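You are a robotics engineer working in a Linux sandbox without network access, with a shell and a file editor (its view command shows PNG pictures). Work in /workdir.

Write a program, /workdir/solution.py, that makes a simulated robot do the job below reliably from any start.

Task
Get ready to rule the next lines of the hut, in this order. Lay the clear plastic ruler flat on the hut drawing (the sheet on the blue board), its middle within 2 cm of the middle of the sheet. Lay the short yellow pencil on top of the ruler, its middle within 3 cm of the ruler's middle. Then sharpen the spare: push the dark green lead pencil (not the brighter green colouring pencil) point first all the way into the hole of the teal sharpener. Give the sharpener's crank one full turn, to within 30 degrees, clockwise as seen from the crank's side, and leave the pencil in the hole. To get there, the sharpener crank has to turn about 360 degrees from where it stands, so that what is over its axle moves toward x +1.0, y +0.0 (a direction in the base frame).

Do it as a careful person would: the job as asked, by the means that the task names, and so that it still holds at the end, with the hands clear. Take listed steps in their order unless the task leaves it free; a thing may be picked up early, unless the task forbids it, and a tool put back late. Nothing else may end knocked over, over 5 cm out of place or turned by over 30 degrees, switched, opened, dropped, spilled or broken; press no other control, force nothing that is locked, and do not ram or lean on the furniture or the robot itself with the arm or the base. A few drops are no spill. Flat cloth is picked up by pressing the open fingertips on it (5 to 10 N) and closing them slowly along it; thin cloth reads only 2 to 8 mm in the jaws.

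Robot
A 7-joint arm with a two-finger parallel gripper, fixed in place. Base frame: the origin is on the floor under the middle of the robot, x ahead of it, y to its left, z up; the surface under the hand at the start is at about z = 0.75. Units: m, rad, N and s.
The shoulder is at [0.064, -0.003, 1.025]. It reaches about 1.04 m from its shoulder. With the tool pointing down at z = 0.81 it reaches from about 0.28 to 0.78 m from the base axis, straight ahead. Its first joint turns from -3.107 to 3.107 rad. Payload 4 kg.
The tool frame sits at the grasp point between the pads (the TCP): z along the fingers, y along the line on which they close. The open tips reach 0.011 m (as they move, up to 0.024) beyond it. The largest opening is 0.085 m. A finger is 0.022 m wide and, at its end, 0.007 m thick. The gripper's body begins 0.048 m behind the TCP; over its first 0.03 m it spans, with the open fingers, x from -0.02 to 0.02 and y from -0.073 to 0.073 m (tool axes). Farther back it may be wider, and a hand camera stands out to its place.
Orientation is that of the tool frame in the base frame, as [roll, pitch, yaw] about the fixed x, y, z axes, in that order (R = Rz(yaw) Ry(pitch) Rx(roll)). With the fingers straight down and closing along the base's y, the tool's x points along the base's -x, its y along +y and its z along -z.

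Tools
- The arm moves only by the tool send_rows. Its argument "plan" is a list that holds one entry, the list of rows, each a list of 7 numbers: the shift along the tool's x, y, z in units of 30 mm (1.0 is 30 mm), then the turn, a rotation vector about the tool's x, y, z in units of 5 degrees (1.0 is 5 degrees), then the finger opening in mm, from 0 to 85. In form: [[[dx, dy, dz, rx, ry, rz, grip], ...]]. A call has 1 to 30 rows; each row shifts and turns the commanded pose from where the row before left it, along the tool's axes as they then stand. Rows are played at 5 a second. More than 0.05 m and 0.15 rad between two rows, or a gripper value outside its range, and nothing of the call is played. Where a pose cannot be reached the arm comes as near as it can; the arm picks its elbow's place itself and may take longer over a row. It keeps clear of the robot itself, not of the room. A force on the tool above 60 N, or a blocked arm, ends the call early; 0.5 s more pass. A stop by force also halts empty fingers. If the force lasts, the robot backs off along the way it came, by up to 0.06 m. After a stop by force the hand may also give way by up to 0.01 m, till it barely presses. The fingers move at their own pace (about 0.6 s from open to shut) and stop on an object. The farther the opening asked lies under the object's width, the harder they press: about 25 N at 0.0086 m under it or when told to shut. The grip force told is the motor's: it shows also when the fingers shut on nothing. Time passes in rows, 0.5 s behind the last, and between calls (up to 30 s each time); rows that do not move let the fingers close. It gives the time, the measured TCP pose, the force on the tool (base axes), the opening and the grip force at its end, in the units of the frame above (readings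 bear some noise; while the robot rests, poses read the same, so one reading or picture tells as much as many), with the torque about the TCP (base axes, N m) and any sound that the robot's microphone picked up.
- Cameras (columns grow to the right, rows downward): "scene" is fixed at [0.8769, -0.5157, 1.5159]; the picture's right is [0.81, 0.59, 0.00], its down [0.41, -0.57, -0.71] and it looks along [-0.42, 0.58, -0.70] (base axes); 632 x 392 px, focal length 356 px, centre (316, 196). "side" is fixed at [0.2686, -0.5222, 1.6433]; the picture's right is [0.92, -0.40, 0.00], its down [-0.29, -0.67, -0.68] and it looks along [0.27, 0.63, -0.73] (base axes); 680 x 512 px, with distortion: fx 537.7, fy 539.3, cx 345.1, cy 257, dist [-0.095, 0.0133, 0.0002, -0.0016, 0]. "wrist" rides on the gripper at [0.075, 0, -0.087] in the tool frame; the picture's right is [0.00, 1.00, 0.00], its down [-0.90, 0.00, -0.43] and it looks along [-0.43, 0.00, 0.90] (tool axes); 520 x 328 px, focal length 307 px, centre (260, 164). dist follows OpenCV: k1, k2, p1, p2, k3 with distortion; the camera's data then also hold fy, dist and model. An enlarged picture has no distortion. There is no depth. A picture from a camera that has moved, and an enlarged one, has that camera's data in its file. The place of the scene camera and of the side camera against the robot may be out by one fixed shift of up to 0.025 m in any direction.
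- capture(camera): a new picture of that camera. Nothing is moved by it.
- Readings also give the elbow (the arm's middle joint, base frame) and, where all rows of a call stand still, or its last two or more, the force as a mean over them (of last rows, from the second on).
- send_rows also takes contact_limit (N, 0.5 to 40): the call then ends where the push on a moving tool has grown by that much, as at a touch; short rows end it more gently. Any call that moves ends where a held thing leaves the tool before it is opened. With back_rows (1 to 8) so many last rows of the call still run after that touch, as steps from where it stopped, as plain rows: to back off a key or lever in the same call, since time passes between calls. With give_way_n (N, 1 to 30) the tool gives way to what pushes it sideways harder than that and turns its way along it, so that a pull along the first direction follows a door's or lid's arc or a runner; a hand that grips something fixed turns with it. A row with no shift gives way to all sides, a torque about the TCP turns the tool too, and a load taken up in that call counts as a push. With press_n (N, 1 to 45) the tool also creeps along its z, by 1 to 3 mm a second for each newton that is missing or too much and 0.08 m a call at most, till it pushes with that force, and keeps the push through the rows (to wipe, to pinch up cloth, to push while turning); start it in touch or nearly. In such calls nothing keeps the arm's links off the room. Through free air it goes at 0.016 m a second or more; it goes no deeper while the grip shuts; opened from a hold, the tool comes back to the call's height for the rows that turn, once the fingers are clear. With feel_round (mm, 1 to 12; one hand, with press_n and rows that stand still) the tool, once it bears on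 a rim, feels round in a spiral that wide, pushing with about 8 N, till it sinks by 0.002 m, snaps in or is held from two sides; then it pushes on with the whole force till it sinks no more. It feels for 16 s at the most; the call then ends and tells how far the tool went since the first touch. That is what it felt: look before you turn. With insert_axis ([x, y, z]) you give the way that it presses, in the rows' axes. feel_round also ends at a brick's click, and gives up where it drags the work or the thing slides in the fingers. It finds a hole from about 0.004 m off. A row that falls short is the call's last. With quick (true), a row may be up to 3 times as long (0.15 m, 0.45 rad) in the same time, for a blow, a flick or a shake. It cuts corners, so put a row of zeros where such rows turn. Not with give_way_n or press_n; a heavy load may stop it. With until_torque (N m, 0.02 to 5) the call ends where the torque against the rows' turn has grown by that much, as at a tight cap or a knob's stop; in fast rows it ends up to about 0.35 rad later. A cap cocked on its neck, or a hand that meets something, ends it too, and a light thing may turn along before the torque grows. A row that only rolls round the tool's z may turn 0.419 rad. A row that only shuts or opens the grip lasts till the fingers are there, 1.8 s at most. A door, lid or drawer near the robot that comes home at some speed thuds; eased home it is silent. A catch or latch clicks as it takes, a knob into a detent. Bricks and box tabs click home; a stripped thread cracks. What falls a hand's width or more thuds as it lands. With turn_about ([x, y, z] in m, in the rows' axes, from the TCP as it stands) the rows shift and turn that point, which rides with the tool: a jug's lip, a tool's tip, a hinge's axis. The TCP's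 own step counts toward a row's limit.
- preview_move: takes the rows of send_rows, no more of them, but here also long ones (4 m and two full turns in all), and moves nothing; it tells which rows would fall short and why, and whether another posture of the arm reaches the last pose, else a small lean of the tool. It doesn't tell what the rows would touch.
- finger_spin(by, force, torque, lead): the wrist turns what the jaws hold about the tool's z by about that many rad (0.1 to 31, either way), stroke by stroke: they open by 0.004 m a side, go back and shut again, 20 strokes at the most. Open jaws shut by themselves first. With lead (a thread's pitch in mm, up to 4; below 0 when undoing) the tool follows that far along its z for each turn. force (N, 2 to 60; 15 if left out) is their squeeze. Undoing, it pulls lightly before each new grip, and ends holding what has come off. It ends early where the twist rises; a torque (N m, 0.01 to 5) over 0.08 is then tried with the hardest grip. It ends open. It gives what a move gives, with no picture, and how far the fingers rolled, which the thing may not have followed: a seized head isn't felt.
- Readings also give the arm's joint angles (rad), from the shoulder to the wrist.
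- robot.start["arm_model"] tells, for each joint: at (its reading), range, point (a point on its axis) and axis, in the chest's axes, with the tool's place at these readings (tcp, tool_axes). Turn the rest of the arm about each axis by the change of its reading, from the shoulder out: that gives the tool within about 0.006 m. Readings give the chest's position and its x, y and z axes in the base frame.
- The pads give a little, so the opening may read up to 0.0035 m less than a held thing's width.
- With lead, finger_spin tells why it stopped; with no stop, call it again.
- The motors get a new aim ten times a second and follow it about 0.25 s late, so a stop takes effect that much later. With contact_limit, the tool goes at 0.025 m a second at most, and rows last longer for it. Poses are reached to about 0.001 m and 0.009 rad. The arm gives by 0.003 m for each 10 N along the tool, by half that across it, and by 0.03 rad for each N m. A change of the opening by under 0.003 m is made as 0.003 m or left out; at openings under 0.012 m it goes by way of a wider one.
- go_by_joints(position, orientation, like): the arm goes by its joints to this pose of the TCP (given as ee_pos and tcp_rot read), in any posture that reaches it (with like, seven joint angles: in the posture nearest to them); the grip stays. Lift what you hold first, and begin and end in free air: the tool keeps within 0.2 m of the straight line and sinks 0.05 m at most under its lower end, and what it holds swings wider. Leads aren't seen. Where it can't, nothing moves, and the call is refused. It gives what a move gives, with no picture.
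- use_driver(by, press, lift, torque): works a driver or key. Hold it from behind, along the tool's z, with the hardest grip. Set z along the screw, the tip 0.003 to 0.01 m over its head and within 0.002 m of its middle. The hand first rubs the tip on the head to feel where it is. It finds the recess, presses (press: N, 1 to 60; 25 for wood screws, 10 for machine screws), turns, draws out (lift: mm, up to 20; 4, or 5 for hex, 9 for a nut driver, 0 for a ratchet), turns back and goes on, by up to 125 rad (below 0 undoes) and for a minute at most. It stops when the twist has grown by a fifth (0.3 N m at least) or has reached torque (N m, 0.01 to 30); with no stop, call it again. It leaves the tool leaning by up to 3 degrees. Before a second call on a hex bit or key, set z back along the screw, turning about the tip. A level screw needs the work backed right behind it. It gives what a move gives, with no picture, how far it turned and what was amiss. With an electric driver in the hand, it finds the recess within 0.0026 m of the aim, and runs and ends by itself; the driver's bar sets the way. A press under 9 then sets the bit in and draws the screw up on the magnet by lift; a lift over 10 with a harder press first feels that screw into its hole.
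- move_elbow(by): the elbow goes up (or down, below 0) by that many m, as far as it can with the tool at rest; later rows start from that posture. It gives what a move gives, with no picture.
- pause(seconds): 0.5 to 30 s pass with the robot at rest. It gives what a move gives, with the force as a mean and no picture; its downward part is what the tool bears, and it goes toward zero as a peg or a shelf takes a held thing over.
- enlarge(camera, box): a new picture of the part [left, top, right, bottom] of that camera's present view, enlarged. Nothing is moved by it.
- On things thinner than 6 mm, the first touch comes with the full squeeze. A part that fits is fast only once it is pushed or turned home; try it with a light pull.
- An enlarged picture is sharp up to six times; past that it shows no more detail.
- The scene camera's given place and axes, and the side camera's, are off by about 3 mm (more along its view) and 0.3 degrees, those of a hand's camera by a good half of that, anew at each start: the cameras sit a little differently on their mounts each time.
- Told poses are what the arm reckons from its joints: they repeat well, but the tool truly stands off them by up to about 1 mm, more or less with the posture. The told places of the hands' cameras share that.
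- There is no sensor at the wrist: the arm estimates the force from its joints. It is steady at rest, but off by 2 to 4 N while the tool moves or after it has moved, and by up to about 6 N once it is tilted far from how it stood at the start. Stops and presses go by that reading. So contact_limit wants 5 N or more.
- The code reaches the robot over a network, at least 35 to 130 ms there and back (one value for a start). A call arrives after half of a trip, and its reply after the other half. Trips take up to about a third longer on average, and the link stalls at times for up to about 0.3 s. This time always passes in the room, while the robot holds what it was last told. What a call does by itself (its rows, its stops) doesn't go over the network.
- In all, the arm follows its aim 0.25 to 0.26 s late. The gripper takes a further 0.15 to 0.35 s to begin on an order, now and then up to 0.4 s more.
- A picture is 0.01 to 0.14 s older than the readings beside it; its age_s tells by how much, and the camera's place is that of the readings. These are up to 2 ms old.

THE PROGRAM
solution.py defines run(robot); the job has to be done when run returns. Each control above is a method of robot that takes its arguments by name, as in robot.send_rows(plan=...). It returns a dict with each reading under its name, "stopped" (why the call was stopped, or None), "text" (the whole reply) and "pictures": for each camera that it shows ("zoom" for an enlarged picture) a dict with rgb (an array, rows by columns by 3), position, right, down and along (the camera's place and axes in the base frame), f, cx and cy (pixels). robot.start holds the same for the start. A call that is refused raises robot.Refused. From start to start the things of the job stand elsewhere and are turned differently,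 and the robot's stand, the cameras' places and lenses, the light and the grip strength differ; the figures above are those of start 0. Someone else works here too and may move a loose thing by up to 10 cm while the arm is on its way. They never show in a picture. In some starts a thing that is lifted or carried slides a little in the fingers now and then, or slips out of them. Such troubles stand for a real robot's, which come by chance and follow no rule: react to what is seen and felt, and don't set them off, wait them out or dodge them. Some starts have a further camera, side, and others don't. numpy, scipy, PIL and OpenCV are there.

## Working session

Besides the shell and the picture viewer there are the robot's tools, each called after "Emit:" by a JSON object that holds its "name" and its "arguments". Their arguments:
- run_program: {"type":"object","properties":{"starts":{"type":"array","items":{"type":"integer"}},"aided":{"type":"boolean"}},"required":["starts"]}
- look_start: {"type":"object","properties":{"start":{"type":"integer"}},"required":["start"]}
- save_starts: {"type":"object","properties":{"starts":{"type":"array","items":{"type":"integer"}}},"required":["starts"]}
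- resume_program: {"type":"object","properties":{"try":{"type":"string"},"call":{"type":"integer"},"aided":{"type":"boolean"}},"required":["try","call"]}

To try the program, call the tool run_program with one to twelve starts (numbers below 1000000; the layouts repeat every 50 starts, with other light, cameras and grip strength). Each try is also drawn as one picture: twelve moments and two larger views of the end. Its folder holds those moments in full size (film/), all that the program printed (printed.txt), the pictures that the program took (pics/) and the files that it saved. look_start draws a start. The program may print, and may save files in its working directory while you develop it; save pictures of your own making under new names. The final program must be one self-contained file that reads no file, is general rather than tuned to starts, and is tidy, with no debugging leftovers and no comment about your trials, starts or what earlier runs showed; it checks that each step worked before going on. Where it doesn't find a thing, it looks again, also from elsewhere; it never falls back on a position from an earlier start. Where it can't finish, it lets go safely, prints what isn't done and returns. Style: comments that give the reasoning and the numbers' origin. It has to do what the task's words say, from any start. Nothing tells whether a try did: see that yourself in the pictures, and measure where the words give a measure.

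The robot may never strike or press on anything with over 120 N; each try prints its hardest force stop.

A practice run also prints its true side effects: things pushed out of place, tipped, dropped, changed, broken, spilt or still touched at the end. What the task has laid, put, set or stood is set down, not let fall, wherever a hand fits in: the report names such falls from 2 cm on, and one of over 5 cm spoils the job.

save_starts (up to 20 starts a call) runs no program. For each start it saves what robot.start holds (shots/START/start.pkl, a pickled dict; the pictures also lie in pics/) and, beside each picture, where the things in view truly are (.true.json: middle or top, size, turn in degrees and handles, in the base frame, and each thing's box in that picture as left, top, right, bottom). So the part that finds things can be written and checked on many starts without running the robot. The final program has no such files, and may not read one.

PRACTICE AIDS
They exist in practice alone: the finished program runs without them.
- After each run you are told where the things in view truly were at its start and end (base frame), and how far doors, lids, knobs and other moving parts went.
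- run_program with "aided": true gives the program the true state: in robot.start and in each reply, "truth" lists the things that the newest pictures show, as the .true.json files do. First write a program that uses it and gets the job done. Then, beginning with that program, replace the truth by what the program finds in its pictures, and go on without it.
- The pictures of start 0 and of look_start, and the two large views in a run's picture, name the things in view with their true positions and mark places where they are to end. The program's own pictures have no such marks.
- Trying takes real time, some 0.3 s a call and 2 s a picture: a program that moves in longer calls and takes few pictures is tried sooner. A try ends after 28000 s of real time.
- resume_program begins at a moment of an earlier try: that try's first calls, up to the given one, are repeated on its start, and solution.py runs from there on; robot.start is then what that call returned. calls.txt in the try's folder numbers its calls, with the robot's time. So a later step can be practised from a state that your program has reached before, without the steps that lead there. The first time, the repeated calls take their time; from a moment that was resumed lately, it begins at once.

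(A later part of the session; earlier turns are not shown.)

```bash
cd /workdir && sed -n 1,420p src/f_job.py
```

```text
# ---------------------------------------------------------------------------- the ruler's way

RULER_GRIP_BACK = 0.064  # from its middle: the whole pad just fits on the end
RULER_OPENING = 0.044
CELL = 0.004


def edge_depths(skew):
    """How far inside the desk's edge the ruler's middle may lie for a grip on its overhang:
    the open fingers must pass the edge with 7 mm to spare, and the ruler must not tip."""
    most = ((RULER_GRIP_BACK - PAD_HALF) * np.cos(skew)
            - (RULER_OPENING / 2 + 0.007) * abs(np.sin(skew)) - 0.007)
    return max(most - 0.028, 0.012), most


def ruler_poses(ruler, sheet):
    """Poses to take the ruler by its overhang and to lay it on the sheet, or None. Both have
    the same tilt, so that it stays level; it points away from the arm, which saves reach."""
    outward = bearing(sheet.middle - SHOULDER)
    end = ruler.middle - RULER_GRIP_BACK * along(ruler.heading)
    if norm(end[:2]) < 0.3:  # the robot's stand reaches nearly to the desk's edge
        return None
    for tilt in tilts(4, -16, 30):
        # All of the pads' width goes below the ruler; with less, it droops about its grip.
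        below = 0.004 + 0.016 * abs(np.sin(tilt))
        take = tips_at(at_height(end, DESK_Z - below), ruler.heading, tilt, 2 * RULER_HALF[1])
        lay = tips_at(sheet.middle - RULER_GRIP_BACK * along(outward), outward, tilt,
                      2 * RULER_HALF[1])
        if in_reach(take, raised(take, 0.06), lay, raised(lay, 0.03)):
            return take, lay
    return None


def next_leg(ruler, edge, sheet, clutter):
    """Where to slide the ruler next on its way to a place at the edge where it can be taken.
    On a grid of places for its middle, the cost to go is spread out from those places."""
    skew = wrap(ruler.heading - edge.heading)
    least, most = edge_depths(skew)
    corner = np.array([(least + most) / 2, offset_from(edge, ruler.middle)[1] - 0.4])
    cells = np.moveaxis(np.mgrid[:110, :200], 0, -1)

    def place(cell):
        return at_height(edge.middle + (corner + CELL * cell) @ axes(edge.heading)[:2],
                         ruler.middle[2])

    # Distances from the clutter grown by the ruler's outline; 24 cells hold its overhang.
    hits = np.round((offset_from(edge, clutter) - corner) / CELL).astype(int) + [24, 0]
    hits = hits[np.all((hits >= 0) & (hits < [134, 200]), axis=1)]
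    taken, outline = np.zeros((134, 200), np.uint8), np.zeros((49, 49), np.uint8)
    taken[tuple(hits.T)] = 1
    corners = np.array(list(product((-1, 1), (-1, 1)))) * RULER_HALF @ axes(skew)[:2, :2]
    cv2.fillConvexPoly(outline, cv2.convexHull(
        np.round(corners[:, ::-1] / CELL + 24).astype(np.int32)), 1)
    room = CELL * cv2.distanceTransform(1 - cv2.dilate(taken, outline), cv2.DIST_L2, 5)[24:]
    toll = 1 + 20 * np.clip(1 - room / 0.024, 0, 1)**2 + 300 * (room == 0)

    takeable = np.array([ruler_poses(ruler._replace(middle=place(cell)), sheet) is not None
                         for cell in cells[0]], np.uint8)
    # The ruler won't follow exactly, so the place must do 16 mm to either side as well.
    takeable = cv2.erode(takeable[None], np.ones((1, 9), np.uint8))[0] > 0
    if not takeable.any():
        raise Trouble("no place on the desk's edge is in reach")
    to_go = np.full(toll.shape, 1e6)
    to_go[0, takeable] = 0.02 * toll[0, takeable]
    for _ in range(250):
        padded = np.pad(to_go, 1, constant_values=1e6)
        for i, j in product(range(3), range(3)):
            stride = CELL * np.hypot(i - 1, j - 1)
            to_go = np.minimum(to_go, padded[i:i + 110, j:j + 200] + stride * toll)

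    # The ruler creeps under the fingers, so legs are 12 cm at most; a short one must be the last.
    start = (offset_from(edge, ruler.middle) - corner) / CELL
    lengths = norm(cells - start, axis=-1) * CELL
    ends = cells[(lengths < 0.12) & ((lengths > 0.025) | ((cells[..., 0] == 0) & takeable))]
    lines = np.round(start + np.linspace(0, 1, 30)[:, None, None] * (ends - start)).astype(int)
    lines = np.clip(lines, 0, [109, 199])
    cost = toll[lines[..., 0], lines[..., 1]].mean(axis=0) * norm(ends - start, axis=1) * CELL
    return place(ends[np.argmin(0.9 * cost + to_go[tuple(ends.T)])])


# ---------------------------------------------------------------------------- the job

def survey_pose(radius, heading, tilt):
    """The camera 40 cm over the desk, which is still under the lamp's shade."""
    return camera_at(at_height(SHOULDER + radius * along(heading), DESK_Z + 0.4), heading, tilt)


class Job:
    """Each step's method looks first and returns True when the look shows the step done;
    otherwise it does the next thing needed and is called again."""

    def __init__(self, robot):
        self.arm = Arm(robot)
        self.overview = []
        self.surveys = 0
        self.last = {}
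        self.edge = self.sheet = self.sharpener = self.ruler = self.unconfirmed = None
        self.clutter = self.picture = None
        self.crank_start = None
        self.cranked = 0.0

    # ------------------------------------------------------------------------ looking

    def under_lamp(self, pose):
        """The lamp's shade hangs 45 cm over the sheet, where the wrist is when the hand is up."""
        wrist = SHOULDER + shoulder_to_wrist(pose)
        if self.sheet is None:
            return apart(wrist, SHOULDER) > 0.48
        return apart(wrist, self.sheet.middle) < 0.2

    def fly(self, goal):
        pose = self.arm.pose
        if self.sheet and self.under_lamp(pose) and pose.at[2] < DESK_Z + 0.12:
            back = along(bearing(SHOULDER - pose.at))
            self.arm.move(pose._replace(at=pose.at + 0.12 * back + 0.02 * UP), 0.03)
        self.arm.fly(goal)

    def look(self, point, distance, wish=15, heading=None, box=ABOVE_FINGERS):
        """Picture a point from this far, with the hand's tilt as near to the wish as can be."""
        heading = bearing(point - SHOULDER) if heading is None else heading

        def poses():
            for nearer, tilt in product((0, 0.04, 0.08), tilts(wish)):
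                slant = tilt + ABOVE_FINGERS_SLANT
                ray = np.sin(slant) * along(heading) - np.cos(slant) * UP
                pose = camera_at(point - (distance - nearer) * ray, heading, tilt)
                if in_reach(pose) and not self.under_lamp(pose):
                    yield pose

        self.arm.grip = OPEN if self.arm.at[2] > DESK_Z + 0.04 else self.arm.grip
        self.fly(first(poses(), "the view"))
        if self.arm.opening < OPEN - 0.003:
            self.arm.stay(OPEN)
        return self.arm.picture(box)

    def survey(self):
        """Two overlapping rings of pictures, 0.15 to 0.9 m from the shoulder. Each new survey
        is turned against the last, so that glare and the pictures' borders fall elsewhere."""
        shift = (0, 14, -8)[self.surveys % 3]
        self.surveys += 1
        self.arm.grip = OPEN
        way = 1 if bearing(self.arm.at - SHOULDER) < radians(15) else -1
        near = [(0.52, 10, angle, WHOLE_FRAME) for angle in range(-42, 79, 30)[::way]]
        far = [(0.56, 37, angle, ABOVE_FINGERS) for angle in range(-52, 79, 26)[::-way]]
        self.overview = []
        for radius, tilt, angle, box in near + far:
            self.fly(survey_pose(radius, radians(angle + shift), radians(tilt)))
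            self.overview.append(self.arm.picture(box))
        self.edge = desk_edge(self.overview) or self.edge
        self.clutter = np.vstack([outlines(picture) for picture in self.overview])

    def on_desk(self, sightings):
        return by_doubt(thing for thing in sightings
                        if offset_from(self.edge, thing.middle)[0] > -0.04
                        and apart(thing.middle, SHOULDER) < 1.0)

    def ground(self, point):
        """The point dropped onto the sheet or the desk, whichever lies under it."""
        on_sheet = self.sheet and covers(self.sheet, SHEET_HALF, point)
        return at_height(point, SHEET_Z if on_sheet else DESK_Z)

    def leads(self, name, hints):
        """Places to look for a thing: where it last was, round there, then all over the desk."""
        def likeliest(pictures):
            points = []
            for hint in self.on_desk(hints(pictures)):
                if all(apart(hint.middle, point) > 0.04 for point in points):
                    points.append(hint.middle)
            return points[:4]

        if name in self.last:
            yield self.last[name]
            yield from likeliest([self.look(self.ground(self.last[name]), 0.42, box=WHOLE_FRAME)])
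        else:
            yield from likeliest(self.overview)
        self.survey()
        yield from likeliest(self.overview)

    def find(self, name, detect, hints=None, distance=0.3, **view):
        """Follow the leads till a close look shows the whole thing, and return that sighting."""
        def in_each(pictures):
            return [thing for picture in pictures for thing in detect(picture, DESK_Z * UP)]

        for point in self.leads(name, hints or in_each):
            for _ in range(3):
                point = self.ground(point)
                try:
                    self.picture = self.look(point, distance, **view)
                except Trouble:
                    break
                seen = self.on_desk(detect(self.picture, point))
                if not seen:
                    break
                thing = seen[0]
                level = self.ground(thing.middle)[2] == point[2] or name == "sheet"
                if level and thing.doubt <= 1 and apart(thing.middle, point) < 0.045:
                    self.last[name] = thing.middle
                    return thing
                if level and apart(thing.middle, point) < 0.015:
                    break
                point = thing.middle
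        raise Trouble(f"the {name} is not to be seen")

    def find_sheet(self):
        return self.find("sheet", lambda picture, _: drawing_sheets(picture), distance=0.52, wish=50)

    def find_ruler(self):
        def detect(picture, point):
            fit = fit_ruler(picture, point + RULER_THICK / 2 * UP, 0.09)
            # Where it was laid, the pencil on it may hide half of one side.
            laid = self.ruler and apart(fit.middle, self.ruler.middle) < 0.008
            return [fit._replace(doubt=0.7 * fit.doubt) if laid else fit]

        def hints(pictures):
            # On paper its ends don't show as light bars, so the sheet is always worth a look.
            return ruler_hints(pictures) + [self.sheet._replace(doubt=2.5)]

        ruler = self.find("ruler", detect, hints)
        clutter = np.vstack([self.clutter, outlines(self.picture)])
        self.clutter = clutter[~covers(ruler, RULER_HALF + 0.008, clutter)]
        return ruler._replace(
            heading=self.edge.heading + wrap(ruler.heading - self.edge.heading, np.pi))

    def find_pencil(self, name, pencils):
        return self.find(name, lambda picture, point: pencils(picture, point[2] + PENCIL_RADIUS))

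    def confirm(self, thing, seen):
        """With the hand just over a thing: if a last look misses it, someone may have moved it
        meanwhile. If the look from above then finds it unmoved, glare hid it, and we go on."""
        again = self.unconfirmed and apart(self.unconfirmed.middle, thing.middle) < 0.004
        self.unconfirmed = None if seen or again else thing
        if self.unconfirmed:
            raise Trouble("it is no longer where it was")

    def get_bearings(self):
        self.arm.straighten(survey_pose(0.52, bearing(self.arm.at - SHOULDER), radians(10)))
        self.survey()
        if self.edge is None:
            raise Trouble("the desk's edge is not to be seen")
        self.sheet = self.find_sheet()
        return True

    def measure_sharpener(self):
        """From above, which gives its axis, and along that axis from both ends."""
        middle = self.find("sharpener", lambda picture, _: teal_things(picture), distance=0.34).middle
        pictures = [self.picture]
        axis = by_doubt(fit_sharpener(pictures, middle, heading)[0]
                        for heading in radians(range(0, 180, 30)))[0].heading
        pictures += [self.look_at_end(middle, heading) for heading in (axis, axis + np.pi)]
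        sharpener, error = min((fit_sharpener(pictures, middle, heading)
                                for heading in (axis, axis + np.pi)), key=lambda fit: fit[0].doubt)
        if sharpener.doubt > 1:
            raise Trouble("the sharpener's hole cannot be made out")
        self.sharpener = sharpener
        self.arm.camera_error = self.arm.camera_error + error
        return True

    def look_at_end(self, middle, heading):
        """The camera stands out along the heading and looks back at 40 degrees."""
        return self.look(at_height(middle, HOLE_Z - 0.02), 0.27, -25, heading)

    # ------------------------------------------------------------------------ ruler

    def lay_ruler(self):
        """A 2 mm ruler pinched on the bare desk tends to pop out of the fingers. So it is slid
        till its end overhangs the desk's edge, where the whole pads can close on it."""
        ruler = self.find_ruler()
        spine = strip(ruler.middle, ruler.heading, -RULER_HALF[0], RULER_HALF[0])
        if covers(self.sheet, SHEET_HALF, spine).any():
            self.sheet = self.find_sheet()
        if apart(ruler.middle, self.sheet.middle) < 0.011:  # 2 cm, less the errors of sight
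            self.ruler = ruler
            return True
        skew = ruler.heading - self.edge.heading
        poses = ruler_poses(ruler, self.sheet)
        clutter = self.obstacles()
        turning = (ruler._replace(heading=ruler.heading - turn) for turn in np.linspace(0, skew, 8))
        if covers(self.sheet, SHEET_HALF, spine).any():
            self.shift_ruler(ruler, self.sheet.middle, ruler.heading)
        elif poses and offset_from(self.edge, ruler.middle)[0] < edge_depths(skew)[1]:
            self.carry_ruler(ruler, *poses)
        elif abs(skew) > radians(35) or abs(skew) > radians(20) and not any(
                covers(turned, RULER_HALF + 0.004, clutter).any() for turned in turning):
            self.shift_ruler(ruler, self.ground(ruler.middle), self.edge.heading)
        else:
            self.slide_ruler(ruler, next_leg(ruler, self.edge, self.sheet, clutter))
        return False

    def obstacles(self):
        """The outlines on the desk. Those at its edge can't be told from the edge itself, so the
        pencils, which may lie there, are put in as well."""
        points = [self.clutter[offset_from(self.edge, self.clutter)[:, 0] > 0.01]]
        for pencils, length in ((yellow_pencils, 0.09), (green_pencils, GREEN_LENGTH)):
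            seen = [pencil for picture in self.overview
                    for pencil in pencils(picture, DESK_Z + PENCIL_RADIUS)]
            points += [strip(pencil.middle, pencil.heading, -length / 2, length / 2, across)
                       for pencil in self.on_desk(seen)[:1] for across in (-0.004, 0.004)]
        return np.vstack(points)

    def slide_ruler(self, ruler, target):
        """Press on it with the fingertips and draw it along. It runs straightest when pressed
        near its middle, but the fingers must stay well over the desk, or it would tip."""
        arm, opening = self.arm, 0.008
        # The ruler lags behind the fingers by 7 % of the way and 3 mm.
        shift = (target - ruler.middle) * (1.07 + 0.003 / max(apart(target, ruler.middle), 0.01))
        depth = min(offset_from(self.edge, point)[0] for point in (ruler.middle, target))
        spot = ruler.middle + np.clip(0.07 - depth, 0.015, 0.045) * along(ruler.heading)
        poses = (tips_at(spot + RULER_THICK / 2 * UP, ruler.heading, tilt, opening)
                 for tilt in tilts(0, -24, 30))
        press = first((pose for pose in poses if in_reach(
            pose, raised(pose, 0.05), pose._replace(at=pose.at + shift))), "the ruler")
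        arm.grip = opening
        self.fly(raised(press, 0.05))
        arm.move(raised(press, 0.008), within=0.002)
        self.confirm(ruler, far_end_shows(arm.picture(), ruler))
        if arm.feel(press, 0.004) > 0.003:
            raise Trouble("something lies on the ruler")
        arm.stay(opening, 2, press_n=7)
        arm.play(arm.path(press._replace(at=arm.at + shift), 0.01), press_n=7)
        arm.rise(0.03, 0.01)
        self.last["ruler"] = target

    def carry_ruler(self, ruler, take, lay):
        arm = self.arm
        arm.grip = RULER_OPENING
        self.fly(raised(take, 0.06))
        arm.move(raised(take, 0.02), within=0.001)
        self.confirm(ruler, sides_show(arm.picture(WHOLE_FRAME), ruler))
        if arm.feel(take, 0) > 0.002:
            raise Trouble("the fingers do not pass the desk's edge")
        arm.grasp(2 * RULER_HALF[1])
        # 4 cm up clears the board and what lies about, even if the far end should sag.
        arm.rise(0.04, 0.007)
        arm.move(lay._replace(at=at_height(lay.at, arm.at[2])), 0.025, swing=True)
        arm.set_down(lay)
        self.last["ruler"] = self.sheet.middle

    def shift_ruler(self, ruler, target, heading):
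        """Pinch it lightly and move it just clear of the ground. Unlike pressing on it, this
        turns it, and on the sheet it doesn't drag the board along."""
        arm, width = self.arm, 2 * RULER_HALF[1]
        options = ([tips_at(self.ground(ruler.middle), ruler.heading + back, tilt, width),
                    tips_at(target, heading + back, tilt, width)]
                   for tilt in tilts(6, -16, 40) for back in (0, np.pi))
        take, lay = first((poses for poses in options
                           if in_reach(*poses, *(raised(pose, 0.03) for pose in poses))), "the ruler")
        arm.grip = RULER_OPENING
        self.fly(raised(take, 0.03))
        arm.move(raised(take, 0.016), within=0.001)
        self.confirm(ruler, sides_show(arm.picture(WHOLE_FRAME), ruler))
        # The tips reach farther as they close, and they must not ruck up the paper.
        growth = tip_length(width) - tip_length(RULER_OPENING)
        arm.feel(raised(take, -growth), 0.004)
        arm.move(take._replace(at=at_height(take.at, arm.at[2] + growth + 0.0002)), within=0.0005)
        arm.stay(width - 0.0013)  # any tighter, and the pads ride up over its edges
        arm.rise(max(lay.at[2] - take.at[2], 0) + 0.002, 0.003)
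        arm.move(lay._replace(at=at_height(lay.at, arm.at[2])), 0.008)
        arm.release()
        self.last["ruler"] = target

    # ------------------------------------------------------------------------ pencils

    def front_end(self, paint, least, z):
        """In level tool axes, where the paint of the pencil between the fingers ends ahead."""
        hand = Sighting(self.arm.at, self.arm.pose.heading, 0)
        ends = [offset_from(hand, middle) + [length / 2, 0] for middle, heading, length, _
                in painted_sticks(self.arm.picture(WHOLE_FRAME), z, paint, least)
                if abs(wrap(heading - hand.heading, np.pi)) < radians(6)]
        return max((end for end in ends if abs(end[1]) < 0.005), key=lambda end: end[0],
                   default=np.full(2, np.nan))

    def take_pencil(self, pencil, take, paint, least, painted_ahead):
        """The fingertips close right on the ground, which takes them down to the pencil's
        underside; any higher, and it may squirt out below the pads."""
        arm = self.arm
        arm.grip = 0.04
        self.fly(raised(take, 0.06))
        arm.move(raised(take, 0.02), within=0.001)
        end = pencil.middle + painted_ahead * along(take.heading)
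        expected = (end - arm.at) @ along(take.heading)
        self.confirm(pencil, abs(self.front_end(paint, least, pencil.middle[2])[0] - expected) < 0.012)
        arm.stay(0.017)  # narrow enough to fit between the pencil and the board
        arm.move(raised(take, 0.01), 0.005, within=0.001)
        if arm.feel(take, 0.004) > 0.0035:
            raise Trouble("a finger came down on something")
        arm.grasp(0.0075)

    def lay_yellow(self):
        arm, ruler = self.arm, self.ruler
        pencil = self.find_pencil("yellow pencil", yellow_pencils)
        # Both its ends over the ruler, and its middle 1 cm nearer than the 3 cm asked.
        if (covers(ruler, [0.02, RULER_HALF[1] - 0.004], pencil.middle)
                and abs(wrap(pencil.heading - ruler.heading, np.pi)) < radians(15)):
            return True
        top = at_height(ruler.middle, SHEET_Z + RULER_THICK)
        options = ((tips_at(self.ground(pencil.middle), pencil.heading + a, tilt, 0.008),
                    tips_at(top, ruler.heading + b, tilt, 0.008))
                   for tilt in tilts(0, -20, 44) for a, b in product((0, np.pi), (0, np.pi)))
        take, lay = first(((take, lay) for take, lay in options
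                           if in_reach(take, raised(take, 0.06), lay, raised(lay, 0.025))),
                          "the yellow pencil")
        self.take_pencil(pencil, take, yellow_paint, 0.13, YELLOW_PAINT / 2)
        high = lay.at[2] + 0.02
        arm.rise(high - arm.at[2], 0.007)
        arm.move(lay._replace(at=at_height(lay.at, high)), 0.025, swing=True)
        arm.set_down(lay)
        self.last["yellow pencil"] = ruler.middle
        return False

    def in_line(self, outside, heading, tilt):
        """The pose that holds the green pencil by its middle on the hole's axis, with its point
        so far outside the disc. The fingertips are level with the pencil's underside."""
        middle = self.sharpener.middle + (outside + GREEN_LENGTH / 2) * along(self.sharpener.heading)
        return tips_at(middle - PENCIL_RADIUS * UP, heading, tilt, 0.008)

    def green_outside(self):
        """How far the point of the pencil in the hole is outside the disc; None if it is empty."""
        out = along(self.sharpener.heading)
        picture = self.look(self.sharpener.middle + 0.06 * out, 0.26)
        # The rim of the teal body would pass for more green paint.
```

```bash
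cd /workdir && sed -n 420,570p src/f_job.py; cat src/z_spy.py
```

```text
        # The rim of the teal body would pass for more green paint.
        grown = (SHARPENER_BODY + [0.008, 0, 0]) * [1, 1.2, 1]
        picture.fill(picture.clear, self.sharpener.middle + grown @ axes(self.sharpener.heading), 0)
        for middle, heading, length, _ in painted_sticks(picture, HOLE_Z, green_paint, 0.2):
            ahead, across = offset_from(self.sharpener, middle)
            askew = abs(wrap(heading - self.sharpener.heading, np.pi))
            if abs(across) < 0.008 and askew < radians(8) and 0.08 < ahead + length / 2 < 0.15:
                return ahead + length / 2 - GREEN_LENGTH
        return None

    def insert_green(self):
        outside = self.green_outside()
        if outside is None:
            self.bring_green()
        elif outside < 0.005 - HOLE_DEPTH:
            return True
        else:
            hold = self.in_line(outside, self.sharpener.heading + np.pi, 0)
            self.arm.grip = 0.025
            self.fly(raised(hold, 0.08))
            self.arm.move(hold, 0.01, within=0.001)
            self.arm.grasp(0.0075)
            self.arm.feel(self.in_line(-HOLE_DEPTH, hold.heading, 0), 0.008, force=8)
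        self.arm.release()
        self.arm.rise(0.06)
        return False

    def bring_green(self):
        """Take the green pencil and push it home; it is still in the fingers afterwards."""
        if self.sharpener.doubt > 1:
            self.measure_sharpener()
        arm, inward = self.arm, self.sharpener.heading + np.pi
        pencil = self.find_pencil("green pencil", green_pencils)
        # The hand may face either end, whichever way its roll allows.
        options = ((tips_at(self.ground(pencil.middle), pencil.heading + back, tilt, 0.008), back)
                   for tilt in tilts(0, -20, 40) for back in (0, np.pi))
        take, back = first(((take, back) for take, back in options if in_reach(
            take, raised(take, 0.06), self.in_line(0.03, inward + back, take.tilt),
            raised(self.in_line(-HOLE_DEPTH, inward + back, take.tilt), 0.08))), "the green pencil")
        self.take_pencil(pencil, take, green_paint, 0.2,
                         GREEN_LENGTH / 2 if back else GREEN_PAINT - GREEN_LENGTH / 2)
        below = arm.at[2] - pencil.middle[2]
        taken = self.front_end(green_paint, 0.2, arm.at[2] - below)
        arm.rise(0.03, 0.007)
        ready, at_mouth, home = (self.in_line(outside, inward + back, take.tilt)
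                                 for outside in (0.03, 0.012, -HOLE_DEPTH))
        low = ready._replace(at=at_height(ready.at, arm.at[2]))
        arm.move(low, 0.025, swing=True)
        arm.move(ready)
        arm.move(at_mouth, 0.01, within=0.0005)
        # A pencil that has slid or swung in the fingers no longer points where we reckon.
        if np.all(np.abs(self.front_end(green_paint, 0.2, arm.at[2] - below) - taken) < [0.008, 0.002]):
            if arm.feel(home, 0.008, force=8) < HOLE_DEPTH / 2:
                return
            self.sharpener = self.sharpener._replace(doubt=2)
        for pose in (ready, low):
            arm.move(pose, 0.01)
        arm.move(raised(take, 0.03), 0.025, swing=True)
        arm.set_down(take)
        raise Trouble("the pencil does not go into the hole")

    # ------------------------------------------------------------------------ crank

    def turn_crank(self):
        """The upright fingers hold the handle and go round with it."""
        arm, sharpener = self.arm, self.sharpener
        middle = sharpener.middle - SHARPENER_MIDDLE_BACK * along(sharpener.heading)
        angle = crank_angle(self.look_at_end(middle, sharpener.heading + np.pi), sharpener)
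        if self.crank_start is None:
            self.crank_start = angle
        # The picture gives the angle within a turn; the hand's way tells which turn it is.
        self.cranked += wrap(angle - self.crank_start - self.cranked)
        rest = 2 * np.pi - self.cranked
        if abs(rest) < radians(15):
            return True

        def holding(turned):
            # 12 mm above the handle's axis, the handle lies well up between the pads.
            at = crank_point(sharpener, angle + turned, HANDLE_BACK) + 0.012 * UP
            return Pose(at, sharpener.heading + np.pi, 0)

        arm.grip = 0.03
        self.fly(holding(0)._replace(at=at_height(holding(0).at, HOLE_Z + 0.11)))
        arm.move(raised(holding(0), 0.022), 0.015, within=0.001)
        if arm.feel(holding(0), 0) > 0.003:
            raise Trouble("a finger came down on the crank")
        arm.grasp(HANDLE_WIDTH, 0.010)
        angles = np.linspace(0, rest, int(abs(rest) / radians(7.5)) + 2)[1:]
        before = self.cranked
        for index in range(0, len(angles), 8):
            part = angles[index:index + 8]
            arm.play([holding(turned) for turned in part])
            self.cranked = before + part[-1]
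        arm.held_width = None
        arm.stay(0.03)
        arm.rise(HOLE_Z + 0.11 - arm.at[2])
        return False

    # ------------------------------------------------------------------------ all in order

    def let_go(self):
        """Put down whatever is in the fingers where it is, and get clear."""
        arm = self.arm
        if arm.held_width:
            arm.held_width = None
            tips = arm.at + tip_length(arm.opening) * arm.turn[:, 2]
            arm.feel(tips_at(self.ground(tips), arm.pose.heading, arm.pose.tilt, arm.opening), 0.004)
        if arm.at[2] < HOLE_Z + 0.1:
            arm.release()
            arm.rise(0.03 if self.sheet and self.under_lamp(arm.pose) else 0.06)

    def persist(self, step, name, setbacks=6):
        """Repeat a step till a look shows it done; return None then, or else why it isn't."""
        reason = "it does not come right"
        for _ in range(setbacks + 8):
            try:
                if step():
                    return None
            except (Trouble, self.arm.robot.Refused) as trouble:
                reason, setbacks = str(trouble), setbacks - 1
                if self.arm.at[2] < HOLE_Z + 0.05:
                    self.last[name] = self.arm.at
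                self.let_go()
                if setbacks == 0:
                    break
        return reason


def run(robot):
    job = Job(robot)
    steps = [
        ("find the desk and the drawing", job.get_bearings, "sheet", 3),
        ("find the sharpener", job.measure_sharpener, "sharpener", 3),
        ("lay the ruler on the drawing", job.lay_ruler, "ruler", 7),
        ("lay the yellow pencil on the ruler", job.lay_yellow, "yellow pencil", 7),
        ("push the green pencil into the sharpener", job.insert_green, "green pencil", 7),
        ("turn the crank", job.turn_crank, "crank", 4),
        ("check the ruler", job.lay_ruler, "ruler", 3),
        ("check the yellow pencil", job.lay_yellow, "yellow pencil", 3),
        ("check the green pencil", job.insert_green, "green pencil", 3),
    ]
    for index, (task, step, name, setbacks) in enumerate(steps):
        reason = job.persist(step, name, setbacks)
        if reason:
            print(f"Stopped: {reason}. Not done:", "; ".join(step[0] for step in steps[index:]))
            return
    print("Done.")


# ======== development wrapper
import pickle, time, functools
np.set_printoptions(precision=4,suppress=True,linewidth=200)
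def log(*a):
    with open('log.txt','a') as f: print(*a,file=f)
class Spy:
    def __init__(s,robot):
        s.r=robot; s.start=robot.start; s.Refused=robot.Refused; s.n=0; s.truth={}; s.o=robot.start; s.see(robot.start)
    def see(s,o):
        for t in o.get('truth') or []:
            if 'pad' in t['name'] and 'top' in t or sum(x['name']==t['name'] for x in o['truth'])>1+('pad' in t['name']) or 'brush' in t['name']: continue
            n=t['name']; v=(t.get('centre',t.get('top')),t.get('yaw'),t.get('tilt'),t.get('angle',t.get('value')))
            if n in s.truth and s.truth[n][0]!=v:
                R=Rotation.from_euler('xyz',s.o['tcp_rot']).as_matrix()
                log('      >>',n[:14],v,'in tool',(R.T@(np.array(v[0])-s.o['ee_pos'])*1000).round(1))
            s.truth[n]=(v,t)
    def __getattr__(s,name):
        def call(**k):
            s.n+=1
            try: o=getattr(s.r,name)(**k)
            except s.Refused as e: log('TROUBLE refused',name,e); raise
            if name=='enlarge':
                d=dict(o['pictures']['zoom']); d['ee']=(np.array(s.o['ee_pos']),Rotation.from_euler('xyz',s.o['tcp_rot']).as_matrix()); d['w']=s.o['width']; d['truth']=o.get('truth'); d['err']=JOB.arm.camera_error
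                pickle.dump(d,open(f'p{s.n:03d}.pkl','wb')); log(f'  {s.n} pic')
            else:
                s.o=o
                log(f"  {s.n} {o['time_s']:.0f}s",name[:4],len(k['plan'][0]) if 'plan' in k else '',*[f'{a[:5]}={b}' for a,b in k.items() if a!='plan' and name=='send_rows'],np.array(o['ee_pos']),'F',np.round(o['contact_force']).astype(int),'w',round(o['width']*1000,1),'q',np.round(o['joint angles'],1),(o['stopped'] or '')[:60],*[x[:12] for x in o if 'reach' in x])
            s.see(o); return o
        return call
def traced(cls,name,show=None):
    f=getattr(cls,name)
    @functools.wraps(f)
    def g(self,*a,**k):
        if not show: log('*',name)
        r=f(self,*a,**k)
        if show: log('=',name,show(self,a,r))
        return r
    setattr(cls,name,g)
def show_find(job,a,r):
    key={'ruler':'clear ruler','yellow pencil':'short yellow','green pencil':'green soft','sheet':'writing pad'}.get(a[0]); o=f'{a[0]} {r.middle} {np.degrees(r.heading):.1f} doubt {r.doubt:.2f}'
    for n,(v,t) in job.arm.robot.truth.items():
        if key and key in n: o+=f' err {(offset_from(r,np.array(v[0]))*1000).round(1)} {np.degrees(wrap(r.heading-radians(v[1] or 0),np.pi)):.1f}'
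    return o
for n in ('get_bearings','survey','measure_sharpener','lay_ruler','slide_ruler','carry_ruler','shift_ruler','lay_yellow','take_pencil','insert_green','turn_crank','let_go'): traced(Job,n)
traced(Job,'find',show_find); traced(Job,'front_end',lambda j,a,r:r*1000); traced(Job,'green_outside',lambda j,a,r:r); traced(Arm,'feel',lambda j,a,r:round(r*1000,1)); traced(Job,'confirm',lambda j,a,r:a[1])
traced(Job,'measure_sharpener',lambda j,a,r:(j.sharpener,j.arm.camera_error,j.edge)); traced(Job,'turn_crank',lambda j,a,r:np.degrees([j.crank_start,j.cranked]))
_mr=match_ruler
def match_ruler(*a):
    r=_mr(*a)
    if len(a[3])==1: log('= low ruler score',r)
    return r
def _ti(self,*a): log('TROUBLE',*a); Exception.__init__(self,*a)
Trouble.__init__=_ti
_init=Job.__init__
def _i(self,robot):
    global JOB; JOB=self; _init(self,robot)
Job.__init__=_i
_run=run
def run(robot):
    try: _run(Spy(robot))
    except Exception:
        import traceback; log(traceback.format_exc()); raise
```

```bash
cd /workdir && cat src/b_see.py src/c_see2.py
```

```text
# ---------------------------------------------------------------------------- pictures

class Picture:
    """A wrist picture with its projection and a mask of what the fingers leave clear."""

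    def __init__(self, data, tcp, turn, opening, camera_error):
        self.rgb = np.asarray(data["rgb"], np.float32)
        self.turn = turn
        self.eye = np.array(data["position"], float) + turn @ camera_error
        lens = np.array([[data["f"], 0, data["cx"] - 0.5],
                         [0, data["f"], data["cy"] - 0.5], [0, 0, 1]])
        self.matrix = lens @ np.array([data["right"], data["down"], data["along"]])
        # In logarithms, contrasts are the same at any exposure; the 8 calms grain in the dark.
        self.log = np.log(self.rgb + 8)
        self.smooth = cv2.GaussianBlur(self.log, (0, 0), 0.7)
        self.clear = np.ones(self.log.shape[:2], np.uint8)
        gap, tip = opening / 2, tip_length(opening)
        pad = product((-0.013, 0.013), (gap, gap + 0.013), (tip + 0.001, tip - 0.04))
        knuckle = product((-0.021, 0.021), (gap + 0.004, gap + 0.055), (tip - 0.037, -0.055))
        for corners, side in product((list(pad), list(knuckle)), (1, -1)):
            self.fill(self.clear, tcp + (np.array(corners) * [1, side, 1]) @ turn.T, 0)

    def project(self, points):
        rays = (points - self.eye) @ self.matrix.T
        return rays[..., :2] / rays[..., 2:]

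    def locate(self, pixels, z):
        rays = np.c_[pixels, np.ones(len(pixels))] @ np.linalg.inv(self.matrix).T
        return self.eye + rays * (z - self.eye[2]) / rays[:, 2:]

    def fill(self, mask, points, value):
        """Paint the outline of a convex body into a mask."""
        outline = cv2.convexHull(self.project(points).round().astype(np.int32))
        cv2.fillConvexPoly(mask, outline, value)

    def colour(self, points):
        """Median logarithmic colour at these places, or NaN where none of them is in view."""
        u, v = self.project(points).round().astype(int).T
        rows, columns = self.clear.shape
        inside = (u >= 0) & (u < columns) & (v >= 0) & (v < rows)
        u, v = u[inside], v[inside]
        seen = self.smooth[v, u][self.clear[v, u] > 0]
        return np.median(seen, axis=0) if len(seen) else np.full(3, np.nan)

    def plan(self, z):
        """All that the picture shows of the level plane at height z."""
        rows, columns = self.clear.shape
        heading = bearing(self.turn[:, 0])
        corners = self.locate(list(product((0, columns), (0, rows))), z) @ axes(heading).T
        low, high = corners.min(axis=0), corners.max(axis=0)
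        return Plan(self, self.smooth, (low + high) / 2 @ axes(heading), heading,
                    np.minimum(high - low, 1.2)[:2] / 2, 0.001)


class Plan:
    """A picture redrawn as seen from straight above; columns count along the heading."""

    def __init__(self, picture, image, middle, heading, half, step):
        count = np.round(np.array(half) / step).astype(int)
        self.steps = step * axes(heading)[:2]
        self.origin = middle - count @ self.steps
        warp = picture.matrix @ np.vstack([self.steps, self.origin - picture.eye]).T
        size = tuple(int(n) for n in 2 * count + 1)
        self.log = cv2.warpPerspective(image, warp, size, borderMode=cv2.BORDER_REPLICATE,
                                       flags=cv2.INTER_LINEAR | cv2.WARP_INVERSE_MAP)
        self.clear = cv2.warpPerspective(picture.clear, warp, size,
                                         flags=cv2.INTER_NEAREST | cv2.WARP_INVERSE_MAP)

    def place(self, pixels):
        return self.origin + pixels @ self.steps

    def points(self, mask):
        return self.place(np.argwhere(mask & (self.clear > 0))[:, ::-1])

    def patches(self, mask, least):
        """The connected parts of a mask with at least so many pixels, as masks."""
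        count, labels, stats, _ = cv2.connectedComponentsWithStats(
            (mask & (self.clear > 0)).astype(np.uint8))
        return [labels == k for k in range(1, count) if stats[k, cv2.CC_STAT_AREA] >= least]


def disc(size):
    return cv2.getStructuringElement(cv2.MORPH_ELLIPSE, (size, size))


def narrow(image, size):
    """By how much things narrower than size (pixels) rise over what is round them."""
    return cv2.morphologyEx(image, cv2.MORPH_TOPHAT, disc(size))


def measure_stick(points):
    """Middle, heading, length and mean width of a long patch of millimetre pixels."""
    heading = bearing(np.linalg.eigh(np.cov(points[:, :2].T))[1][:, 1])
    ahead, across = offset_from(Sighting(points.mean(axis=0), heading, 0), points).T
    low, high = np.percentile(ahead, [0.5, 99.5])
    length = high - low + 0.0015
    middle = points.mean(axis=0) + (low + high) / 2 * along(heading)
    return middle, heading, length, np.sqrt(12) * across.std()


def strip(middle, heading, start, end, across=0.0):
    """A row of points along a heading."""
    return middle + np.array([[a, across, 0] for a in np.linspace(start, end, 15)]) @ axes(heading)


def by_doubt(sightings):
    return sorted(sightings, key=lambda sighting: sighting.doubt)


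# ---------------------------------------------------------------------------- pencils

def green_paint(log):
    """High on green; low on teal and blue, where blue is as strong as green."""
    red, green, blue = np.moveaxis(log, -1, 0)
    return np.minimum(green - red, 3 * (green - blue))


def yellow_paint(log):
    """High on yellow, also where the dark desk makes the camera overexpose it to white."""
    return log[..., 1] - 0.5 * log[..., 2]


def painted_sticks(picture, z, paint, least):
    """Middle, heading, length and width of each pencil-thin patch of a paint."""
    plan = picture.plan(z)
    ridge = narrow(paint(plan.log), 15)
    # A third of the nearby peak keeps the ruler's ticks and the desk's grain off a pencil.
    mask = ridge > np.maximum(least, cv2.dilate(ridge, disc(21)) / 3)
    # Closing bridges the lettering on a pencil; opening cuts off thin lines that touch it.
    mask = cv2.morphologyEx(mask.astype(np.uint8), cv2.MORPH_CLOSE, disc(5))
    mask = cv2.morphologyEx(mask, cv2.MORPH_OPEN, disc(3)) > 0
    sticks = (measure_stick(plan.points(patch)) for patch in plan.patches(mask, 120))
    return [stick for stick in sticks if stick[2] > 0.025 and 0.004 < stick[3] < 0.013]


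def stick_doubt(picture, stick, painted):
    """A pencil is 8 mm wide, shows both its ends, and lies on nearly grey ground: desk or
    paper, with ratios of 1.6 between colours at most, against 1.9 or more in the trays."""
    middle, heading, length, width = stick
    ground = [picture.colour(strip(middle, heading, -length / 2, length / 2, across))
              for across in (-0.016, -0.01, 0.01, 0.016)]
    beyond = [picture.colour(strip(middle, way, length / 2 + 0.005, length / 2 + 0.007))
              for way in (heading, heading + np.pi)]
    return max(abs(length - painted) / 0.011, abs(width - 0.008) / 0.003,
               np.nan_to_num(np.ptp(ground, axis=1)).max() / 0.6,
               1.2 if np.isnan(beyond).any() else 0)


def yellow_pencils(picture, z):
    found = []
    for stick in painted_sticks(picture, z, yellow_paint, 0.13):
        middle, heading, length, _ = stick
        # The top may glare white, so any one of the three upper facets will do.
        red, green, blue = np.transpose(
            [picture.colour(strip(middle, heading, -0.3 * length, 0.3 * length, across))
             for across in (-0.003, 0, 0.003)])
        if np.any((green - blue - np.abs(red - green) > 0.04) & (green > np.log(110))):
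            found.append(Sighting(middle, heading, stick_doubt(picture, stick, YELLOW_PAINT)))
    return found


def bare_wood(picture, end, heading):
    """How much the place just beyond a pencil's paint looks like a point: light, and unlike
    the ground beside it. Either sign alone fails where the pencil overhangs the pale floor."""
    tip, left, right = (picture.colour(strip(end, heading, 0.002, 0.007, across))
                        for across in (0, 0.008, -0.008))
    return tip[0] + 2 * min(np.abs(tip - left).max(), np.abs(tip - right).max())


def green_pencils(picture, z):
    """The heading is that of the point."""
    found = []
    for stick in painted_sticks(picture, z, green_paint, 0.2):
        middle, heading, length, _ = stick
        red, green, blue = picture.colour(strip(middle, heading, -0.3 * length, 0.3 * length))
        # Green over blue is about 1.3 on the lead pencil and 2 on the colouring pencil.
        if not (green > red and 0 < green - blue < np.log(1.65)):
            continue
        ahead, behind = (bare_wood(picture, middle + length / 2 * along(way), way)
                         for way in (heading, heading + np.pi))
        if behind > ahead:
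            heading += np.pi
        doubt = max(stick_doubt(picture, stick, GREEN_PAINT),
                    0 if abs(ahead - behind) > 0.4 else 1.5)
        point = middle + (length / 2 + GREEN_LENGTH - GREEN_PAINT) * along(heading)
        found.append(Sighting(point - GREEN_LENGTH / 2 * along(heading), heading, doubt))
    return found


# ---------------------------------------------------------------------------- ruler

def light_bars(picture):
    """Short bright lines on the desk: the clear ruler's ends catch the light."""
    plan = picture.plan(DESK_Z + RULER_THICK / 2)
    grey = plan.log.mean(axis=2)
    ridge = narrow(grey, 9)
    found = []
    for patch in plan.patches(ridge > np.maximum(0.15, cv2.dilate(ridge, disc(9)) / 3), 30):
        middle, heading, length, width = measure_stick(plan.points(patch))
        if 0.017 < length < 0.038 and width < 0.007:
            bar, left, right = (picture.colour(strip(middle, heading, -0.01, 0.01, across))
                                for across in (0, 0.008, -0.008))
            doubt = (abs(length - 2 * RULER_HALF[1]) / 0.008 + np.abs(left - right).max() / 0.3
                     + np.ptp(bar) / 0.5)
            if doubt < 3:
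                found.append(Sighting(middle, heading + np.pi / 2, doubt))
    return found


def ruler_hints(pictures):
    """Where to look for the ruler: between two bars that face each other, else at one."""
    bars = [bar for picture in pictures for bar in light_bars(picture)]
    hints = [bar._replace(doubt=3 + bar.doubt) for bar in bars]
    for a, b in combinations(bars, 2):
        way = bearing(b.middle - a.middle)
        askew = max(abs(wrap(bar.heading - way, np.pi)) for bar in (a, b))
        if abs(apart(a.middle, b.middle) - 2 * RULER_HALF[0]) < 0.012 and askew < radians(10):
            hints.append(Sighting((a.middle + b.middle) / 2, way, 1 + (a.doubt + b.doubt) / 4))
    return hints


def rolled(image, rows, columns=0):
    return np.roll(image, (-rows, -columns), (0, 1))


def rims(log, clear, step):
    """How much a rim along the rows stands out from the ground beyond it, for a clear body
    above it and for one below. Opaque things don't count: they differ from their ground."""
    def pixels(length):
        return max(1, round(length / step))

    run, fine, aside = pixels(0.02) | 1, pixels(0.0008), pixels(0.0055)
    colour = cv2.blur(log, (run, 1))
    grey = cv2.transform(colour, np.full((1, 3), 1 / 3))
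    before, after = rolled(grey, -fine), rolled(grey, fine)
    sharp = np.abs(after - before) + np.abs(after + before - 2 * grey)
    sharp = np.log(cv2.blur(sharp, (1, 2 * fine + 1)) + 0.006)  # 0.006: the grain's share
    ground = cv2.blur(sharp, (1, pixels(0.003) | 1))
    unlike = np.maximum.reduce(cv2.split(cv2.absdiff(rolled(colour, aside), rolled(colour, -aside))))
    weight = np.clip(2 - unlike / 0.2, 0, 1) * cv2.erode(
        clear, np.ones((2 * aside + 3, run), np.uint8), borderValue=0)
    return [weight * np.clip(sharp - rolled(ground, way * aside), -1, 3) for way in (1, -1)]


def match_ruler(picture, near, reach, headings, step):
    """The best fit of the ruler's outline within reach of a point: score, middle, heading."""
    best = (-np.inf,)
    for heading in headings:
        plan = Plan(picture, picture.log, near, heading, RULER_HALF + 0.016 + reach, step)
        long, wide = np.round((RULER_HALF - [0.001, 0.0005]) / step).astype(int)
        sides = [rolled(cv2.blur(np.minimum(rim, 1.5), (round(0.135 / step) | 1, 1)), way * wide)
                 for rim, way in zip(rims(plan.log, plan.clear, step), (1, -1))]
        ends = [rolled(rim.T, 0, way * long) for rim, way in
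                zip(rims(cv2.transpose(plan.log), cv2.transpose(plan.clear), step), (1, -1))]
        # The weaker side counts most, since any long line makes one side.
        score = 3 * np.minimum(*sides) + (sum(sides) + sum(ends)) / 2
        border = np.round((RULER_HALF + 0.016) / step).astype(int)
        score = score[border[1]:-border[1], border[0]:-border[0]]
        pixel = np.unravel_index(score.argmax(), score.shape)[::-1]
        if score.max() > best[0]:
            best = score.max(), plan.place(border + pixel), heading
    return best


def fit_ruler(picture, near, reach, heading=0.0, spread=np.pi / 2):
    """Search coarsely, then finely. A ruler in full view scores 7 to 9, bare ground under 4."""
    coarse = heading + np.arange(-spread, spread + 1e-6, radians(2.5))
    _, near, heading = match_ruler(picture, near, reach, coarse, 0.001)
    fine = heading + radians(np.arange(-2, 2.1, 0.5))
    score, middle, heading = match_ruler(picture, near, 0.004, fine, 0.0005)
    return Sighting(middle, heading, 5 / max(score, 1))


def far_end_shows(picture, ruler):
    """Whether a light bar lies across the ruler's far end, to within about 6 mm."""
    end = ruler.middle + RULER_HALF[0] * along(ruler.heading)
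    plan = Plan(picture, picture.smooth, end, ruler.heading, (0.016, 0.012), 0.0005)
    ridge = narrow(plan.log.mean(axis=2), 19)[:, 20:-20]
    return np.percentile(ridge.max(axis=1), 15) > 0.15


def sides_show(picture, ruler):
    """Whether the ruler's sides, of which a low look shows a part, fit best where expected."""
    score, middle, _ = match_ruler(picture, ruler.middle, 0.025, [ruler.heading], 0.0005)
    return score > 1.2 and abs(offset_from(ruler, middle)[1]) < 0.004


# ---------------------------------------------------------------------------- sheet and desk

def drawing_sheets(picture):
    """White patches with the blue board showing beside them; a blank sheet lies apart from it."""
    plan = picture.plan(SHEET_Z)
    red, green, blue = cv2.split(plan.log)
    board = (blue - red > 0.45) & (blue - green > 0.25) & (plan.clear > 0)
    pale = plan.log.min(axis=2)
    white = (pale > np.percentile(pale[plan.clear > 0], 95) - 0.6).astype(np.uint8)
    white = cv2.morphologyEx(cv2.morphologyEx(white, cv2.MORPH_CLOSE, disc(3)),
                             cv2.MORPH_OPEN, disc(15))
    found = []
    for patch in plan.patches(white > 0, 8000):
        fringe = np.count_nonzero(board & (cv2.dilate(patch.astype(np.uint8), disc(29)) > 0))
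        (x, y), sides, turn = cv2.minAreaRect(plan.points(patch)[:, :2].astype(np.float32) * 1000)
        misfit = np.abs(np.sort(sides)[::-1] / 1000 - 2 * SHEET_HALF).max()
        if fringe > 100:
            heading = radians(turn if sides[0] > sides[1] else turn + 90)
            found.append(Sighting(np.array([x / 1000, y / 1000, SHEET_Z]), heading,
                                  max(misfit / 0.012, 600 / fringe)))
    return found


def desk_edge(pictures):
    """The desk's near edge: the longest line near the robot with pale floor before dark wood.
    The middle is its point nearest to the base, and the heading leads onto the desk."""
    points, ways, eyes = [], [], []
    for picture in pictures:
        plan = picture.plan(DESK_Z)
        grey = cv2.GaussianBlur(np.exp(plan.log.mean(axis=2)), (0, 0), 1.5)
        dx, dy = cv2.Sobel(grey, cv2.CV_32F, 1, 0), cv2.Sobel(grey, cv2.CV_32F, 0, 1)
        steep = np.hypot(dx, dy)
        mask = (steep > 0.7 * grey) & (steep > 0.9 * cv2.dilate(steep, disc(5))) & (plan.clear > 0)
        points.append(plan.points(mask))
        ways.append(-(np.c_[dx[mask], dy[mask]] / steep[mask, None]) @ axes(bearing(plan.steps[0]))[:2])
        eyes.append(np.tile(picture.eye, (len(points[-1]), 1)))
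    points, ways, eyes = np.vstack(points), np.vstack(ways), np.vstack(eyes)
    best = (0,)
    for heading in radians(np.arange(-90, 90, 0.5)):
        facing = ways @ along(heading) > np.cos(radians(12))
        votes, bins = np.histogram(points[facing] @ along(heading), 70, (0.12, 0.47))
        votes = votes[1:] + votes[:-1]
        if votes.max() > best[0]:
            best = votes.max(), heading, bins[votes.argmax() + 1], facing
    if best[0] < 300:
        return None
    _, heading, distance, facing = best
    on_line = facing & (np.abs(points @ along(heading) - distance) < 0.008)
    # From over the floor the desk's side shows, and its lower edge would be taken for the top.
    from_above = on_line & (eyes @ along(heading) > distance)
    chosen = points[from_above if from_above.sum() > 200 else on_line, :2].astype(np.float32)
    dx, dy, x, y = cv2.fitLine(chosen * 1000, cv2.DIST_HUBER, 0, 0.01, 0.01).ravel()
    heading += wrap(np.arctan2(dy, dx) + np.pi / 2 - heading, np.pi)
    distance = np.array([x, y, 0]) / 1000 @ along(heading)
    return Sighting(at_height(distance * along(heading), DESK_Z), heading, 0)


def outlines(picture):
    """Points on the outlines of whatever lies on the desk; its grain is fainter than this."""
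    plan = picture.plan(DESK_Z + PENCIL_RADIUS)
    steps = cv2.morphologyEx(cv2.GaussianBlur(plan.log, (0, 0), 1), cv2.MORPH_GRADIENT, disc(3))
    whole = cv2.erode(plan.clear, disc(25)) > 0  # well away from the fingers' own outline
    return plan.points((steps.max(axis=2) > 0.2) & whole)
```

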